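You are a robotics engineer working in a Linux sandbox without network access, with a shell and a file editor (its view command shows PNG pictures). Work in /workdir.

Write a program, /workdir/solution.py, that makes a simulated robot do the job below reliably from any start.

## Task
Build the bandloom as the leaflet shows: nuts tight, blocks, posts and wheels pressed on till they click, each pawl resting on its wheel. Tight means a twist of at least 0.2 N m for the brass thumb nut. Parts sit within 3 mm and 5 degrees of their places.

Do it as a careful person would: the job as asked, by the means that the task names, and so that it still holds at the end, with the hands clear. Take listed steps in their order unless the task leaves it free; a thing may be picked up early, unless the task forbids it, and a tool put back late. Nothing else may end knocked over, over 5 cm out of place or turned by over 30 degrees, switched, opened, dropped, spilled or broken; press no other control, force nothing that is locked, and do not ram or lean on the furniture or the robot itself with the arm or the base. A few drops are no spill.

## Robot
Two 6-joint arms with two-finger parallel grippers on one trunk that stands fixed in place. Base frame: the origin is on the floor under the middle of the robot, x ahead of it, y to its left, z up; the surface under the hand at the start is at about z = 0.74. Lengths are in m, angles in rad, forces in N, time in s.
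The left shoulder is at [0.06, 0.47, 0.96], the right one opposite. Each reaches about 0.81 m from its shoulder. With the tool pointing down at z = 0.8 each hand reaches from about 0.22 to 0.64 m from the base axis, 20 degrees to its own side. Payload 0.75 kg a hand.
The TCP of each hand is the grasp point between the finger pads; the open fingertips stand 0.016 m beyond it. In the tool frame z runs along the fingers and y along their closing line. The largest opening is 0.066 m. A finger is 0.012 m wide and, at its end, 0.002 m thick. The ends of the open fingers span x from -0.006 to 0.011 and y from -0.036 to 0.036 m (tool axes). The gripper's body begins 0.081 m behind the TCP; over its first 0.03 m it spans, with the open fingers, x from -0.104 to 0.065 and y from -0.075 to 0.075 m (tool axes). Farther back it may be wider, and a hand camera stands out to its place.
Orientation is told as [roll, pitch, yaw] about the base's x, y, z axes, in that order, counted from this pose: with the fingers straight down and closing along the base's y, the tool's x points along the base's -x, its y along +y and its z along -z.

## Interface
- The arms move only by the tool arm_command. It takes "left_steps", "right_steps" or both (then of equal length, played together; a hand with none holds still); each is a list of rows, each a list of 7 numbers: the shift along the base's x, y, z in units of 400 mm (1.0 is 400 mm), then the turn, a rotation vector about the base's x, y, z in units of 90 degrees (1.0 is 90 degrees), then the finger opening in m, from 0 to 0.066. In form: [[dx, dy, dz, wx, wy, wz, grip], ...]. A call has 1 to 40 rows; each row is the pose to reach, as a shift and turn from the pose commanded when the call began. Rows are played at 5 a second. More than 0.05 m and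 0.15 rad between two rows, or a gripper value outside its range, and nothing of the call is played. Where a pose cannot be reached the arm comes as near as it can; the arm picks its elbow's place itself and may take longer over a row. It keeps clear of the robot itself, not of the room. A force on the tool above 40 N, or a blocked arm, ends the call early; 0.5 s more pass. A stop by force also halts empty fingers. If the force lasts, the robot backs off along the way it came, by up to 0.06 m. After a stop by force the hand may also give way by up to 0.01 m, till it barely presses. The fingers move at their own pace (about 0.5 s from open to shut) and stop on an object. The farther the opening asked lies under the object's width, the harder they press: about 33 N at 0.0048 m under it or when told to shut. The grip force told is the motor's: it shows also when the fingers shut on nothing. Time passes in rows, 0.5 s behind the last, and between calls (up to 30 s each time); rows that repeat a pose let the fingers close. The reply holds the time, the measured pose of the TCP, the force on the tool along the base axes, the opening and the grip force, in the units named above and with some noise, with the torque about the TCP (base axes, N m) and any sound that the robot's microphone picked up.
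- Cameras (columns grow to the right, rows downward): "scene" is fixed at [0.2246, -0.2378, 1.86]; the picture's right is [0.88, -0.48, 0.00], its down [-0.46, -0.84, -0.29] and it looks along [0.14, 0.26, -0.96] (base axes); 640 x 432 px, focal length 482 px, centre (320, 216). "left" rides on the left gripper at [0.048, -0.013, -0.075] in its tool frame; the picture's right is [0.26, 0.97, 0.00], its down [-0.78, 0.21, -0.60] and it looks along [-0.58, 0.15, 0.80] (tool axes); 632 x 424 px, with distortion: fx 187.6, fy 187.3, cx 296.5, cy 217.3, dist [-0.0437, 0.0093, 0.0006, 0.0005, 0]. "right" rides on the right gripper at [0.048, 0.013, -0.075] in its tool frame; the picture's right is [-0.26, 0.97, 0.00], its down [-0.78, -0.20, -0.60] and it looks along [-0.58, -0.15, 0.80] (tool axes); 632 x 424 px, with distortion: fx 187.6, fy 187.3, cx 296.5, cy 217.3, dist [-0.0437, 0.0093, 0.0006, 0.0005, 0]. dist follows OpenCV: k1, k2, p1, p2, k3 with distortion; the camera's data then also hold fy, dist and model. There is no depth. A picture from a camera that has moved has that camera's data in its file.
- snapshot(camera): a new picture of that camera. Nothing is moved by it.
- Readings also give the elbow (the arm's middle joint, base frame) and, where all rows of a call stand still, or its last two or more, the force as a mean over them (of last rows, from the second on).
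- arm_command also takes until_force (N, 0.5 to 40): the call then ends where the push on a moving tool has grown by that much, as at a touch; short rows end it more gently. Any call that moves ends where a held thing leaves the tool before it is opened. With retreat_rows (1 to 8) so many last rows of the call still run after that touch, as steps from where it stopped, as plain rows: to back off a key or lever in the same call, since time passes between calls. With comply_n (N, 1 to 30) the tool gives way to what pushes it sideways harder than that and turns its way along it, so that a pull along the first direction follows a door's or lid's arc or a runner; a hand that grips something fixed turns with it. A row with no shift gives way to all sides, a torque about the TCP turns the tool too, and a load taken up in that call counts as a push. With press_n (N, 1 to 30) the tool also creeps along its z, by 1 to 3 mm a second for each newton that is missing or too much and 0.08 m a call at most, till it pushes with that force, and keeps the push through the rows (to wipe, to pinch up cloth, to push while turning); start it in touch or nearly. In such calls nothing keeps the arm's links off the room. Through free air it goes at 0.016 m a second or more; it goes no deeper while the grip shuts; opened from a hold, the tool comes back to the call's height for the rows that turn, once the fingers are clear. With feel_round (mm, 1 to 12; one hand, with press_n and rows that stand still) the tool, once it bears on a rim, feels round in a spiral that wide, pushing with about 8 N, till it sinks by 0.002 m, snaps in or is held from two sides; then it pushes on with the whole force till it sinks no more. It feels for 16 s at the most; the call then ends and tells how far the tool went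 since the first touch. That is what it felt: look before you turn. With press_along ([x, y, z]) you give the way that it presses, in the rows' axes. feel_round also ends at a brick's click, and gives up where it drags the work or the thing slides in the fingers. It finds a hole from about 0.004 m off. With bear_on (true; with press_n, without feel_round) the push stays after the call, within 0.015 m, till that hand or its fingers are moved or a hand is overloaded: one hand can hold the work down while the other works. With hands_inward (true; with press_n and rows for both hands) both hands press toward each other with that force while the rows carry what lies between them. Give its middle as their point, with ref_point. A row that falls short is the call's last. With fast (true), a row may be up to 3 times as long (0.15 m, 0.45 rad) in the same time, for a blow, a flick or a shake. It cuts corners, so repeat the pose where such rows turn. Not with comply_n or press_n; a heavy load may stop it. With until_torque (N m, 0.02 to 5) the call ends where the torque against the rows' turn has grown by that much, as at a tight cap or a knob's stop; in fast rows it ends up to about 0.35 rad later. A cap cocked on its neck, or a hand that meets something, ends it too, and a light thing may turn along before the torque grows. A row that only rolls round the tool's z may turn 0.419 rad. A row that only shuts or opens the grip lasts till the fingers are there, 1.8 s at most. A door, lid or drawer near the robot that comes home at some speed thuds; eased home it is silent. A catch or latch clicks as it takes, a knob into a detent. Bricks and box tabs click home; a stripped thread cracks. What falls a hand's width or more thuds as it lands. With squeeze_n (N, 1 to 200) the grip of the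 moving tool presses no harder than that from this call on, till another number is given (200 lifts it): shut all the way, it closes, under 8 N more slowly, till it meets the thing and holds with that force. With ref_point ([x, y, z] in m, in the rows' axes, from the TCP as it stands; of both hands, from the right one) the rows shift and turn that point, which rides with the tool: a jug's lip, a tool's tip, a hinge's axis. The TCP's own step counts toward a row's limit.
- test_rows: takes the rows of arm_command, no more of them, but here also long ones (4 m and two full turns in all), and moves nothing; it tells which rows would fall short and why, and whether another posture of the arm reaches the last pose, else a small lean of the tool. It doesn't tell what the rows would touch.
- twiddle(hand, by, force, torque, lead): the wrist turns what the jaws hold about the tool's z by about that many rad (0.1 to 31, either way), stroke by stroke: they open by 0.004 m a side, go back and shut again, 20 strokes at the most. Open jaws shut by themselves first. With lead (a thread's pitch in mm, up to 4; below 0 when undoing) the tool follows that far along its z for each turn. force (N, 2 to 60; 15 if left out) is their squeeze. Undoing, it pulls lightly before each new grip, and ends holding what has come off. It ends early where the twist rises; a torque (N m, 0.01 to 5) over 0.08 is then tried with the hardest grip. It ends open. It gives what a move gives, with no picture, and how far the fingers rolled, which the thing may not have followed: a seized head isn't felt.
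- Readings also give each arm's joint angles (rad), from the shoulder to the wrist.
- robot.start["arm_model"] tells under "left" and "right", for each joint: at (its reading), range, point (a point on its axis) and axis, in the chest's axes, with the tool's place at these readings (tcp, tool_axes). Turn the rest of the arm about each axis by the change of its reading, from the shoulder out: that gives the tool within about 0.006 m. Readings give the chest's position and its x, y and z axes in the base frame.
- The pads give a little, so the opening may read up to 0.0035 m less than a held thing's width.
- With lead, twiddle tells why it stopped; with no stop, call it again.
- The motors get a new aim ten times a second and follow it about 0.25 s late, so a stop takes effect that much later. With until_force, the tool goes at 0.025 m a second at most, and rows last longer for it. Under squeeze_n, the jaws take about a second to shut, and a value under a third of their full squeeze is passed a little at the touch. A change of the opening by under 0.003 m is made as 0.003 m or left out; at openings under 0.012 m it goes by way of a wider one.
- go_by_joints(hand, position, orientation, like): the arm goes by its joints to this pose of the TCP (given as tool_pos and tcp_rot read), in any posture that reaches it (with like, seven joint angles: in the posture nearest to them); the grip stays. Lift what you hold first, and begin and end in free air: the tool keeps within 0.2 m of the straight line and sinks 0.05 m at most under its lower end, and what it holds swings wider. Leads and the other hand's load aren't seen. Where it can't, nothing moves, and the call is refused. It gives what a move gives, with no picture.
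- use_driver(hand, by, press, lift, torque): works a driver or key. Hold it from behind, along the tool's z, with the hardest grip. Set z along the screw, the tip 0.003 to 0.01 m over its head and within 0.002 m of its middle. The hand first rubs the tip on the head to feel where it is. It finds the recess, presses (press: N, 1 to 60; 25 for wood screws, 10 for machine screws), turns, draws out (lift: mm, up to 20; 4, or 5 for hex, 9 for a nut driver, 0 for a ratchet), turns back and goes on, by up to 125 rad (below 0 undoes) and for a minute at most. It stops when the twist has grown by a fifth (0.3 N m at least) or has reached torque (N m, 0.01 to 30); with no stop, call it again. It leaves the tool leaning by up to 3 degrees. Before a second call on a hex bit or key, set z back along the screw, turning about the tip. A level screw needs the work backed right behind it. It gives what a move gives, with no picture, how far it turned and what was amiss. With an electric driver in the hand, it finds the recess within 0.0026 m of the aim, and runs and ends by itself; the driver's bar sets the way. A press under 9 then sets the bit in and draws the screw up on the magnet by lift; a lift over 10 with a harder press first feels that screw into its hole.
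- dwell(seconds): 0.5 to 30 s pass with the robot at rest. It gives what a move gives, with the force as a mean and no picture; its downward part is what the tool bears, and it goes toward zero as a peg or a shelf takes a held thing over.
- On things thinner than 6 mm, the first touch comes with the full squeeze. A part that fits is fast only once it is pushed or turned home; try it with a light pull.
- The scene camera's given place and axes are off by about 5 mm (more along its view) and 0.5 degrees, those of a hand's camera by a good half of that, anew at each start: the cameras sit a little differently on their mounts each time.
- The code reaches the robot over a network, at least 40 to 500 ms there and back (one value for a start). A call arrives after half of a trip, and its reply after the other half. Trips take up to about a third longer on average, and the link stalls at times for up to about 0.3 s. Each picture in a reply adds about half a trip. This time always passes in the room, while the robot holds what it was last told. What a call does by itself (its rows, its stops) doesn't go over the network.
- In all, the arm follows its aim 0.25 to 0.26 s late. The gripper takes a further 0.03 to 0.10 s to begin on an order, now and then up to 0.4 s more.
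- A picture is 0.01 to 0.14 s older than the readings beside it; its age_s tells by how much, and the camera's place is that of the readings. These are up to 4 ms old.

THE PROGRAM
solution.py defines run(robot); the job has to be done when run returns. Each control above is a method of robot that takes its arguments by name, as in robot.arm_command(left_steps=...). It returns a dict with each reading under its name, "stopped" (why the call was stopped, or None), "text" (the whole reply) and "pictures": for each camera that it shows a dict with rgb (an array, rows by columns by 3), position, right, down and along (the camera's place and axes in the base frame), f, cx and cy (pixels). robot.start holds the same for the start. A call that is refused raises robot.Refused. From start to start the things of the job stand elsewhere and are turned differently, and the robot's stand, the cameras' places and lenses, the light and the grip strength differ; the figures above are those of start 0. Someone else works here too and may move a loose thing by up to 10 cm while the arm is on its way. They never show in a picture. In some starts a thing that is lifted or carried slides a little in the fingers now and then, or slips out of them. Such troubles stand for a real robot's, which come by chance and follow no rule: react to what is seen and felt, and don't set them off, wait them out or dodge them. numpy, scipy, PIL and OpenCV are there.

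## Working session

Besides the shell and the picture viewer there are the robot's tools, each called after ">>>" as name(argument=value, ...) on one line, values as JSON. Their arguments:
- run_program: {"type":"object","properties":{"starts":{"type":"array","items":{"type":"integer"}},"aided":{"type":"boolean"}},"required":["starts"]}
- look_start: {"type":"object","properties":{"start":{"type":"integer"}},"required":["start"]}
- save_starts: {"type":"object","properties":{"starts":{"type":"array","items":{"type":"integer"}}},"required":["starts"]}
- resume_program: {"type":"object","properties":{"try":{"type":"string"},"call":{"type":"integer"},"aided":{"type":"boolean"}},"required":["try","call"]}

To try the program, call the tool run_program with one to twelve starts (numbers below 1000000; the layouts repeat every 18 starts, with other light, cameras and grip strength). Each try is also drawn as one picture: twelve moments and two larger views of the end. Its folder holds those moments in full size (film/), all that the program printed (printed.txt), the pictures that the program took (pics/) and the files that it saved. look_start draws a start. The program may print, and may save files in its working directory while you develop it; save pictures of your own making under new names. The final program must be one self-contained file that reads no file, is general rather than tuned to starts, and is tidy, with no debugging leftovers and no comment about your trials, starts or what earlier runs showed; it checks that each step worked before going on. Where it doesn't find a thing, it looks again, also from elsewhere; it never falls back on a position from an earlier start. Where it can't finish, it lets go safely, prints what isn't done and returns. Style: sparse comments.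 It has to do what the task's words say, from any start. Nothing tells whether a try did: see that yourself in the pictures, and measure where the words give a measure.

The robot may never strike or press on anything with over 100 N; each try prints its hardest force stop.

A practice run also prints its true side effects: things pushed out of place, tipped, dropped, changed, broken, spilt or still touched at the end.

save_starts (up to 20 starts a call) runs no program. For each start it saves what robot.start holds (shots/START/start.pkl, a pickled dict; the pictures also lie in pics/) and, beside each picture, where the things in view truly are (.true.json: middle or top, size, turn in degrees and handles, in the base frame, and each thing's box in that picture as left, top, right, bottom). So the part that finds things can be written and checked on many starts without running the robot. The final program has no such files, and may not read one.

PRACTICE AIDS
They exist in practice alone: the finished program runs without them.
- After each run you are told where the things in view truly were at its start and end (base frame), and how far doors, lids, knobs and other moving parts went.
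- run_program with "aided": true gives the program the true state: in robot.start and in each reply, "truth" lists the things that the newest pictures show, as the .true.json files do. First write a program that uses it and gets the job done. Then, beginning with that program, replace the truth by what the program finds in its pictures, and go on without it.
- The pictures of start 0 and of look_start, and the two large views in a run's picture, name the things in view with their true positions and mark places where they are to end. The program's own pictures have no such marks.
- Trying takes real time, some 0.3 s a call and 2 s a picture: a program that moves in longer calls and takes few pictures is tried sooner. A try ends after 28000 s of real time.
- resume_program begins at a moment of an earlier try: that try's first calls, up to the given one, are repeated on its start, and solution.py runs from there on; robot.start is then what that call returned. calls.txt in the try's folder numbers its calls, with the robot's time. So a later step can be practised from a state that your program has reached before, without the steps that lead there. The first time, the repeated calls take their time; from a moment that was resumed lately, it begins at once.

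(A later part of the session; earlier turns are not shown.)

```bash
cd /workdir; ls; wc -l src/*.py
```

```text
build
build.py
dev
pics
runs
shots
solution.py
src
start0
   279 src/a_geom.py
   181 src/b_parts.py
   246 src/c_see.py
   195 src/d_arm.py
   103 src/e_calibrate.py
   269 src/f_find.py
    88 src/g_room.py
   194 src/h_plan.py
   219 src/i_eyes.py
   121 src/j_hands.py
   129 src/k_build.py
  2024 total
```

```bash
cd /workdir; cat src/a_geom.py src/b_parts.py
```

```text
"""Builds the bandloom: the left arm assembles, the right arm feeds parts and steadies the work.

Parts are found by fitting their edge models to the pictures. Lengths are in metres, shapes are given in millimetres.
"""
import copy
import functools
import itertools

import cv2
import numpy as np
from scipy.linalg import block_diag
from scipy.optimize import linprog
from scipy.spatial import ConvexHull
from scipy.spatial.transform import Rotation

MM = 1e-3
PI = np.pi
EX, EY, EZ = np.eye(3)


# ---------------------------------------------------------------- rigid motions

def unit(v):
    v = np.asarray(v, float)
    return v / np.maximum(np.linalg.norm(v, axis=-1, keepdims=True), 1e-12)


def norm(v):
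    return float(np.linalg.norm(v))


def expm(w):
    w = np.array(w, float)
    if w.ndim == 1:
        return cv2.Rodrigues(w)[0]
    return Rotation.from_rotvec(w.reshape(-1, 3)).as_matrix().reshape(w.shape + (3,))


def logm(R):
    return Rotation.from_matrix(R).as_rotvec()


def pose(R=np.eye(3), p=np.zeros(3)):
    """One pose, or a stack of them; the helpers below take stacks too."""
    p = np.asarray(p)
    T = np.zeros(max(R.shape[:-2], p.shape[:-1], key=len) + (4, 4))
    T[..., :3, :3], T[..., :3, 3], T[..., 3, 3] = R, p, 1
    return T


def shift(x=0.0, y=0.0, z=0.0):
    return pose(p=(x, y, z))


def at_mm(x=0.0, y=0.0, z=0.0):
    return shift(x * MM, y * MM, z * MM)


def turn(axis, angle):
    return pose(expm(np.multiply.outer(angle, axis)))


def inv(T):
    R = np.swapaxes(T[..., :3, :3], -1, -2)
    return pose(R, -(R @ T[..., :3, 3:])[..., 0])


def apply(T, P):
    P = np.asarray(P)
    return P @ np.swapaxes(T[..., :3, :3], -1, -2) + (T[..., :3, 3] if P.ndim == 1 else T[..., None, :3, 3])


def moved(T, d):
    return pose(T[..., :3, :3], T[..., :3, 3] + d)


def nudged(T, x):
    """T shifted by x[:3] and turned by x[3:] about its own origin, both in world axes."""
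    return pose(expm(x[..., 3:]) @ T[..., :3, :3], T[..., :3, 3] + x[..., :3])


def diff(A, B):
    """The x for which nudged(B, x) is A."""
    return np.concatenate([A[..., :3, 3] - B[..., :3, 3], logm(A[..., :3, :3] @ np.swapaxes(B[..., :3, :3], -1, -2))], -1)


def between(A, B, s):
    return nudged(A, np.multiply.outer(s, diff(B, A)))


def grid(*axes):
    return np.stack(np.meshgrid(*axes, indexing='ij'), -1).reshape(-1, len(axes))


def best_of(scores):
    return np.unravel_index(np.argmax(scores), np.shape(scores))


def wrap(a):
    return (a + PI) % (2 * PI) - PI


def heading(v):
    return float(np.arctan2(v[1], v[0]))


def angle(a, b):
    return np.arccos(np.clip((unit(a) * unit(b)).sum(-1), -1, 1))


def swing(a, b):
    """The least rotation that takes the direction a to b."""
    axis = np.cross(a, b)
    return expm(unit(axis if norm(axis) > 1e-9 else np.cross(a, (0.6, 0.64, 0.48))) * angle(a, b))


# ---------------------------------------------------------------- shapes

UPRIGHT = turn(EX, PI / 2)


class Shape:
    """Convex pieces for sight lines and collisions, and sampled edges for matching pictures."""

    def __init__(self, step=2.0):
        self.step = step
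        self.hulls, self.rows, self.lines, self.skins = [], [], 0, {}

    def count(self, length):
        return max(1, int(round(length / self.step)))

    def edge(self, a, b, n1, n2, smooth=False, line=None):
        n = self.count(norm(b - a) / MM)
        self.lines += line is None
        P = a + (np.arange(n)[:, None] + 0.5) / n * (b - a)
        rest = np.r_[unit(b - a), n1, n2, smooth, self.lines, norm(b - a) / n]
        self.rows.append(np.c_[P, np.tile(rest, (n, 1))])

    def prism(self, outline, z0, z1, at=np.eye(4), solid=True, hole=False):
        """A counter-clockwise outline drawn out from z0 to z1."""
        Q = np.array(outline, float)
        lo, hi = (apply(at, np.c_[Q, np.full(len(Q), z)] * MM) for z in (z0, z1))
        up = at[:3, 2]
        N = np.cross(unit(np.roll(lo, -1, 0) - lo), up) * (-1 if hole else 1)
        for P, cap in ((lo, -up), (hi, up)):
            for i in range(len(Q)):
                self.edge(P[i], P[(i + 1) % len(Q)], N[i], cap, line=None if N[i] @ N[i - 1] < 0.9 or i == 0 else 0)
        for i in range(len(Q)):
            self.edge(lo[i], hi[i], N[i - 1], N[i], smooth=N[i] @ N[i - 1] > 0.9)
        if solid and not hole:
            for piece in convex_pieces(Q):
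                self.hulls.append(np.r_[lo[piece], hi[piece]])
        return self

    def box(self, x0, x1, y0, y1, z0, z1, at=np.eye(4), **how):
        return self.prism([(x0, y0), (x1, y0), (x1, y1), (x0, y1)], z0, z1, at, **how)

    def lathe(self, profile, at=np.eye(4), solid=True):
        """A profile of (radius, height) pairs, from the bottom up, turned round z."""
        Q = np.array(profile, float)
        n = int(np.clip(8 * round(Q[:, 0].max() / 2.5), 16, 40))
        D = unit(np.diff(np.r_[[[0, Q[0, 1]]], Q, [[0, Q[-1, 1]]]], axis=0))

        def ring(r, z, a, origin=1.0):
            return np.c_[r * np.cos(a), r * np.sin(a), np.full(len(a), z)] @ at[:3, :3].T + at[:3, 3] * origin

        a = np.arange(n + 1) * 2 * PI / n
        N = [ring(d[1], -d[0], a + PI / n, 0.0) for d in D]
        rings = [ring(r * MM * (1 + 3.3 / n ** 2), z * MM, a) for r, z in Q]
        for k, P in enumerate(rings):
            for i in range(n):
                self.edge(P[i], P[i + 1], N[k][i], N[k + 1][i], line=0 if i else None)
            if k and Q[k, 1] > Q[k - 1, 1] + 0.01:
                for i in range(n):
                    self.edge(rings[k - 1][i + 1], P[i + 1], N[k][i], N[k][i + 1], smooth=True)
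                if solid:
                    self.hulls.append(np.r_[rings[k - 1][:n:n // 8], P[:n:n // 8]] if n < 24 else
                                      np.concatenate([ring(r * MM, z * MM, np.arange(12) * PI / 6) for r, z in Q[k - 1:k + 1]]))
        return self

    def circle(self, r, z, at=np.eye(4), facing=1):
        """The mouth of a hole."""
        a = np.arange(13) * PI / 6
        P = apply(at, np.c_[r * 1.023 * np.cos(a), r * 1.023 * np.sin(a), np.full(13, z)] * MM)
        for i in range(12):
            self.edge(P[i], P[i + 1], at[:3, 2] * facing, at[:3, 2] * facing, line=0 if i else None)
        return self

    def solid(self, points, at=np.eye(4)):
        self.hulls.append(apply(at, np.array(points, float) * MM))
        return self

    def block(self, xs, ys, zs, at=np.eye(4)):
        """A box that takes up room but has no edges to match."""
        return self.solid(grid(xs, ys, zs), at)

    def done(self):
        E = np.concatenate(self.rows) if self.rows else np.zeros((0, 15))
        self.P, self.T, self.N1, self.N2 = (E[:, i:i + 3] for i in (0, 3, 6, 9))
        self.smooth, self.line, self.length = E[:, 12] > 0, E[:, 13].astype(int), E[:, 14]
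        planes = [ConvexHull(h).equations for h in self.hulls]
        planes = [p[np.unique(p.round(5), axis=0, return_index=True)[1]] for p in planes]
        self.planes = np.concatenate(planes).astype(np.float32)
        self.first = np.cumsum([0] + [len(p) for p in planes[:-1]])
        self.corners = np.concatenate(self.hulls)
        self.corners = self.corners[ConvexHull(self.corners).vertices]
        self.lo, self.hi = self.corners.min(0), self.corners.max(0)
        self.middle = (self.lo + self.hi) / 2
        self.exposed = self.distance(self.P + (self.N1 + self.N2) * 3e-4) > -1e-4 if len(self.hulls) > 1 else np.ones(len(E), bool)
        self.radius = np.linalg.norm(self.corners - self.middle, axis=1).max()
        return self

    def skin(self, spacing):
        """Points all over the surface."""
        if spacing not in self.skins:
            corners, points = np.concatenate(self.hulls), []
            for h in self.hulls:
                for a, b, c in h[ConvexHull(h).simplices]:
                    n = int(1.5 * max(norm(a - b), norm(b - c), norm(a - c)) / spacing) + 1
                    i, j = np.triu_indices(n + 1)
                    points.append(a + np.outer(i, b - a) / n + np.outer(n - j, c - a) / n)
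            P = np.concatenate([corners] + points)
            P = P[self.distance(P) > -1e-4]
            P = P[np.unique(np.floor(P / spacing + 0.37), axis=0, return_index=True)[1]]
            self.skins[spacing] = np.unique(np.r_[self.corners, P], axis=0)
        return self.skins[spacing]

    def distance(self, P):
        """A lower bound of each point's distance to the shape, negative inside."""
        d = self.planes[:, :3] @ P.T.astype(np.float32) + self.planes[:, 3:]
        return np.maximum.reduceat(d, self.first, axis=0).min(0)

    def hides(self, P, eye, grow=-0.00025):
        """Which of the sight lines from the eye to P pass through the shape."""
        out = np.zeros(len(P), bool)
        ray = P - eye
        with np.errstate(divide='ignore', invalid='ignore'):
            u, v = (self.lo - abs(grow) - eye) / ray, (self.hi + abs(grow) - eye) / ray
            near = np.flatnonzero(np.fmax(np.minimum(u, v).max(1), 0) < np.fmin(np.maximum(u, v).min(1), 1))
            if len(near):
                a = (self.planes[:, :3] @ eye + self.planes[:, 3] - grow).astype(np.float32)[:, None]
                b = self.planes[:, :3] @ ray[near].T.astype(np.float32) + np.float32(1e-12)
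                t = -a / b
                enter = np.maximum.reduceat(np.where(b < 0, t, 0), self.first, axis=0)
                leave = np.minimum.reduceat(np.where(b > 0, t, 1), self.first, axis=0)
                out[near] = (np.maximum(enter, 0) < np.minimum(leave, 1)).any(0)
        return out


def convex_pieces(Q):
    """Index lists of convex polygons that tile the counter-clockwise outline Q."""
    def bend(a, b, c):
        return (b[0] - a[0]) * (c[1] - b[1]) - (b[1] - a[1]) * (c[0] - b[0])

    def convex(ids):
        return all(bend(Q[ids[i - 2]], Q[ids[i - 1]], Q[ids[i]]) > -1e-9 for i in range(len(ids)))

    left, pieces = list(range(len(Q))), []
    while not convex(left):
        ears = []
        for i in range(len(left)):
            a, b, c = ids = left[i - 1], left[i], left[(i + 1) % len(left)]
            if bend(Q[a], Q[b], Q[c]) > 1e-9 and not any(
                    min(bend(Q[a], Q[b], Q[j]), bend(Q[b], Q[c], Q[j]), bend(Q[c], Q[a], Q[j])) > -1e-9
                    for j in left if j not in ids):
                ears.append((norm(Q[a] - Q[c]), list(ids)))
        pieces.append(min(ears)[1])
        left.remove(pieces[-1][1])
    pieces.append(left)
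    merged = True
    while merged:
        merged = False
        for a, b in itertools.combinations(pieces, 2):
            both = sorted(set(a + b))
            if len(both) == len(a) + len(b) - 2 and convex(both):
                pieces = [p for p in pieces if p is not a and p is not b] + [both]
                merged = True
                break
    return pieces


# ---------------------------------------------------------------- the kit

TABLE, MAT = 0.740, 0.749
MID = -20.8


def mirrored(half):
    return half + [(-x, z) for x, z in reversed(half)]


def pin(shape, r, z0, z1, at):
    return shape.lathe([(r, z0), (r, z1 - 1), (r - 1, z1)], at)


def base_shape():
    s = Shape(3).box(-152, 152, -115.5, 115.5, -13.3, 0)
    for x, y, r, h in PINS:
        pin(s, r, 0, h, at_mm(x, y))
    return s


def side_shape(eared):
    rise = [(92.9, 74.8), (90.9, 88.7), (73.8, 88.7)] if eared else [(79.8, 74.8)]
    half = [(148, 0), (148, 62.8), (138, 74.8), (121.5, 74.8), (121.5, 44.9), (108.5, 44.9), (108.5, 74.8)] + rise + [
        (69.9, 49.8), (61.4, 49.8), (61.4, 39.9), (48.6, 39.9), (48.6, 49.8), (10.4, 49.8), (10.4, 36.9)]
    s = Shape().prism(mirrored(half), -6.7, 6.7, UPRIGHT).box(-85, 85, 6.7, 57, 0, 9.6)
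    for x, y in ((-70, 27), (70, 27), (0, 42)):
        s.circle(3.45, 9.6, at_mm(x, y))
    for x in (-82, 82) if eared else ():
        pin(s, 2.9, 6.7, 25, at_mm(x, 0, 79.5) @ UPRIGHT)
    return s


def pawl_shape():
    eye = [(8.6 * np.cos(a), 8.6 * np.sin(a)) for a in np.linspace(0.565, 2 * PI - 0.694, 16)]
    tooth, tip = [(30, -5.5), (31, -8.4), (34.3, -8.4), (35, -5.5)], [(41.7, -5.5), (41.7, -0.1), (29.4, 1.5)]
    s = Shape(1.5).prism(eye + tooth + tip, -6, 6, solid=False).circle(3.2, 6).circle(3.2, -6, facing=-1)
    for outline in (eye, tooth, [eye[0], eye[-1]] + tip):
        s.solid([(x, y, z) for x, y in outline for z in (-6, 6)])
    return s


def wheel_shape():
    s = Shape(1.5).lathe([(15.4, 7.9), (15.4, 24.9), (11.9, 28)]).circle(6.2, 0, facing=-1)
    return s.lathe([(21.5, 0), (21.5, 7.9)])


def bored(profile):
    return Shape(1.5).lathe(profile).circle(3.4, profile[-1][1]).circle(3.4, profile[0][1], facing=-1)


def mat_shape():
    s = Shape(3).box(-173.3, 173.3, -431.6, 451.6, -9, -1.5).box(-170, 170, -427.8, 448, -1.5, 0)
    for x, y, a, b, h in SOCKETS:
        s.box(-a, a, -b, b, 0, h, at_mm(x, y), solid=False).box(5.7 - a, a - 5.7, 5.7 - b, b - 5.7, 0, h, at_mm(x, y), hole=True)
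    return s


def holder_shape(xs, half_length, inner, outer, h):
    s = Shape(1.5)
    for x in xs:
        s.box(x - half_length, x + half_length, inner, outer, 0, h).box(x - half_length, x + half_length, -outer, -inner, 0, h)
    return s


PINS = ([(x, MID + y, 2.6, 8.3) for x in (-70, 70) for y in (-55, 55)] + [(0, MID + y, 2.8, 20.8) for y in (-40, 40)]
        + [(70, 95.6, 2.8, 46)])
SOCKETS = [(-72.5, -191.7 - 60 * i, 13, 13.6, 17.7) for i in range(4)] + [(x, -408, 16.8, 12.9, 12.8) for x in (58.9, 133.7)]
HALF_TURN = turn(EZ, np.array([0, PI]))
ROUND = turn(EZ, np.arange(24) * PI / 12)


class Kind:
    """A sort of part: its shape, the turns that leave it the same, how it can lie, and where it can be pinched.

    ups are its own directions that point up at rest, the first `stands` of them firmly.
    A pinch is a point, the closing line and the width.
    """

    def __init__(self, name, shape, count=0, same=ROUND[:1], ups=(EZ,), stands=1, pinches=(), mass=0.01, centre=None):
        self.name, self.shape, self.count, self.same, self.mass = name, shape.done(), count, same, mass
        self.ups, self.stands = unit(ups), stands
        self.pinches = [(np.array(p) * MM, axis, w * MM) for p, axis, w in pinches]
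        self.centre = self.shape.middle if centre is None else np.array(centre) * MM
        self.round = len(same) >= len(ROUND)

    def resting(self, up, yaw, xy, level):
        """Poses with the centre over xy and the lowest point on the level."""
        R = expm(np.multiply.outer(yaw, EZ)) @ swing(up, EZ)
        z = level - (self.shape.corners @ up).min() + self.centre @ up
        return pose(R, np.concatenate([xy, np.broadcast_to(z, np.shape(xy)[:-1])[..., None]], -1) - R @ self.centre)

    def nearest(self, T, other):
        """The same placing as T, turned by a symmetry so that it is most like the other pose."""
        options = T @ self.same
        T = options[np.argmax((options[:, :3, :3] * other[:3, :3]).sum((1, 2)))]
        return pose(swing(other[:3, 2], T[:3, 2]) @ other[:3, :3], T[:3, 3]) if self.round else T


SIDE_PINCHES = ([((x, 0, z), EY, 13.4) for x, z in ((0, 26), (-26, 36), (26, 36))] + [((x, 44, 4.8), EZ, 9.6) for x in (-22, 22)]
                + [((x, 0, 24.9), EZ, 49.8) for x in (-26, 26)])
SIDE_UPS = [EZ, EY, (0, -0.78, -0.62)]
BASE = Kind('base', base_shape(), 1, mass=0.55, centre=(0, 0, -6.6))
PLAIN = Kind('plain side', side_shape(False), 1, ups=SIDE_UPS, pinches=SIDE_PINCHES, mass=0.2, centre=(0, 8, 25))
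EARED = Kind('eared side', side_shape(True), 1, ups=SIDE_UPS, pinches=SIDE_PINCHES, mass=0.2, centre=(0, 8, 26))
BRACE = Kind('brace', Shape().prism(mirrored([(74.1, 0), (74.1, 9.8), (89.8, 9.8), (89.8, 0), (99, 0), (99, 21.9)]), -5.7, 5.7, UPRIGHT),
             2, HALF_TURN, [EZ, EY, -EZ], 2, mass=0.03,
             pinches=[((x, 0, 11), axis, w) for x in (-50, -24, 0, 24, 50) for axis, w in ((EY, 11.4), (EZ, 21.9))])
BEAM = Kind('beam', Shape().lathe([(5, -93.4), (6, -92.4), (6, -72.9), (13.2, -72.9), (14.2, -71.9), (14.2, 71.9), (13.2, 72.9), (6, 72.9),
                                   (6, 90), (8.9, 90), (8.9, 92.5), (5.9, 92.5), (5.9, 106.1), (4.9, 107.1)]),
            2, ROUND, [EX], 0, [((0, 0, z), EY, 28.4) for z in (-40, -18, 4, 26, 48)], 0.07, (0, 0, 4))
BLOCK = Kind('block', Shape(1.5).box(-13.7, 13.7, -6.7, 6.7, 0, 14.5).box(-5.9, 5.9, -6.8, 6.8, -17.3, 0),
             4, HALF_TURN, [EY, -EZ, EZ, (0.91, 0, 0.41), EX], 2, centre=(0, 0, 1.8),
             pinches=[((0, 0, 7.2), EX, 27.4), ((0, 0, 7.2), EY, 13.4), ((0, 0, -9), EX, 11.8), ((0, 0, -9), EY, 13.6)])
POST = Kind('post', Shape(1.5).prism(mirrored([(15.9, 0), (11.9, 63.4), (4.9, 63.4), (4.9, 49.4)]), -7.9, 7.9, UPRIGHT)
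            .box(-9.8, 9.8, -6.7, 6.7, -11.7, 0), 2, HALF_TURN, [EY, (1, 0, 0.063), EZ, -EZ], 2, mass=0.02, centre=(0, 0, 23),
            pinches=[((0, 0, z), axis, w) for z in (9, 24, 40, 55) for axis, w in ((EX, 31.8 - 0.126 * z), (EY, 15.8))])
PAWL = Kind('pawl', pawl_shape(), 2, ups=[EZ, -EZ, EY, (-0.2, -1, 0)], stands=2, centre=(11, -1, 0),
            pinches=[((19, -1.4, 0), unit((0.07, 1, 0)), 8.4), ((0, 0, 0), EY, 17.2), ((2, 0, 0), EZ, 12), ((26, -1.8, 0), EZ, 12)])
WHEEL = Kind('wheel', wheel_shape(), 2, ROUND, [EZ, -EZ, (0.94, 0, -0.33)], 2, mass=0.03, centre=(0, 0, 11),
             pinches=[((0, 0, 18), EY, 30.8), ((0, 0, 4), EY, 46), ((4, 0, 14), EZ, 28)])
NUT = Kind('nut', bored([(7.7, -7), (7.7, -2.4), (13, -2.4), (13, 7)]), 2, ROUND, [EZ, -EZ, EX], 2, mass=0.04, centre=(0, 0, 1),
           pinches=[((0, 0, 2.3), EY, 25), ((3, 0, 0), EZ, 14)])
BOBBIN = Kind('bobbin', bored([(16, -27.5), (16, -22.3), (13.7, -22.3), (13.7, 22.3), (16, 22.3), (16, 27.5)]),
              1, np.r_[ROUND, turn(EX, PI) @ ROUND], [EZ, EX], mass=0.02,
              pinches=[((0, 0, 0), EY, 27.4), ((0, 0, 10), EY, 27.4), ((0, 0, 24), EY, 32), ((2, 0, 0), EZ, 55)])
HEDDLE = Kind('heddle', Shape().box(-100, 100, -3.6, 3.6, 0, 15.9).box(-60.7, 60.7, -3.6, 3.6, -66.2, -54.7)
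              .block((-57, 57), (-2, 2), (-54.7, 0)), 1, HALF_TURN, [EY], 0, mass=0.04, centre=(0, 0, -18),
              pinches=[((x, 0, 8), EY, 7.2) for x in (-28, 0, 28)] + [((x, 0, 8), EZ, 15.9) for x in (-72, 72)])
KINDS = [BASE, PLAIN, EARED, HEDDLE, BEAM, BRACE, POST, WHEEL, BOBBIN, BLOCK, NUT, PAWL]

SHEET = Kind('mat', mat_shape())
LEAFLET = Kind('leaflet', Shape(4).box(-150.5, 150.5, -205.5, 205.5, -3, 0), ups=[(0.866, 0, 0.5)])
PLATE = Kind('plate', Shape(3).box(-152, 152, -115.5, 115.5, -13.3, 0))
CRADLE, STAND = Kind('cradle', holder_shape((-50, 50), 5, 15, 21, 22)), Kind('stand', holder_shape((-45, 45), 5, 4.5, 12, 20))
FITTINGS = ([(Kind('socket', holder_shape((0,), a, b - 5.7, b, h).block((-a, 5.7 - a), (-b, b), (0, h)).block((a - 5.7, a), (-b, b), (0, h))),
              at_mm(x, y)) for x, y, a, b, h in SOCKETS] + [(CRADLE, at_mm(71, y)) for y in (-193.7, -255.7)] + [(STAND, at_mm(60.7, 205.7))])
HOLDERS = {BLOCK: [at_mm(x, y, h) @ turn(EZ, PI / 2) for x, y, _, _, h in SOCKETS[:4]], POST: [at_mm(x, y, h) for x, y, _, _, h in SOCKETS[4:]],
           BEAM: [T @ at_mm(z=21.3) @ turn(EY, -PI / 2) for kind, T in FITTINGS if kind is CRADLE], HEDDLE: [FITTINGS[-1][1] @ at_mm(z=69)]}
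# For each kind: the colour map that shows it, that map's weight, and the merit from which a find is beyond doubt.
LOOKS = {PLAIN: (2, 0.15, 0.65), EARED: (2, 0.15, 0.65), HEDDLE: (2, 0, 0.5), BEAM: (2, 0, 0.65), BRACE: (2, 0.4, 0.95), POST: (2, 0.4, 0.88),
         BLOCK: (2, 0.4, 0.92), PAWL: (2, 0.4, 0.92), NUT: (2, -0.4, 0.85), BOBBIN: (2, -0.4, 0.72), WHEEL: (3, 0.15, 0.63)}


# ---------------------------------------------------------------- the hand

def finger_shape(sign):
    """One finger in the tool's frame, with its pad at y = 0; its edges are the lines on its inner face."""
    def arc(x, y, z, r, a):
        return np.c_[x + r * np.cos(a), y - 0.1 * r * np.sin(a), z + r * np.sin(a)].tolist()

    rim = [(18.7, 5.8, -37.1), (9.1, -0.3, 15.5), (-1.2, -0.1, 16.1), (-24, 6.1, -49.5)]
    window = [(17, 7.5, -55.4), (-16.7, 6.85, -55.6), (2.5, 1.7, -1.8), (10.4, 6.2, -43.1), (16.7, 7, -49.7)]
    back = [(8.6, 1.7, 16.5), (19.5, 25, -37.5)]
    bulge = arc(19.2, 7.2, -50, 8.3, np.linspace(-1, 0.9, 8))
    holes = [arc(x, 7.6 + 0.02 * x, -61.9, 1.1, np.arange(9) * PI / 4) for x in (-11.1, 0.5, 12.3)]
    s = Shape(1.5)
    for line in [rim, window, back, bulge] + holes:
        P = np.array(line) * (1, sign, 1) * MM
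        for a, b in zip(P, P[1:]):
            s.edge(a, b, -sign * EY, -sign * EY)
    root = [rim[0], back[1], (-26, 7, -57), (-26, 27, -57)] + bulge + [(x + 0.4, 27, z) for x, _, z in bulge]
    for points in (rim + back + [(-1.2, 1.7, 16.1), (-24, 27, -49.5)], root, grid((-18, 19.3), (7.9, 28), (-56, -74))):
        s.solid(np.array(points) * (1, sign, 1))
    return s.done()


FINGERS = [finger_shape(1), finger_shape(-1)]
PALM = (Shape().block((-25, 28), (-75, 75), (-100, -70)).block((28, 67), (-25, 25), (-100, -70))
        .block((-118, -25), (-24, 24), (-142, -88)).block((-30, 30), (-32, 32), (-225, -100)).done())
RAIL = Shape().block((-25, 13), (-75, 75), (-100, -73)).done()
FOREARM = Shape().block((-36, 36), (-40, 40), (-30, 320)).done()
UPPER_ARM = Shape().block((-40, 90), (-55, 55), (0, 335)).done()
LIMBS = {shape: Kind('limb', shape) for shape in FINGERS + [RAIL]}
WIDEST = 0.066


def hand_solids(T, gap):
    return [(PALM, T), (FINGERS[0], T @ shift(y=gap / 2)), (FINGERS[1], T @ shift(y=-gap / 2))]
```

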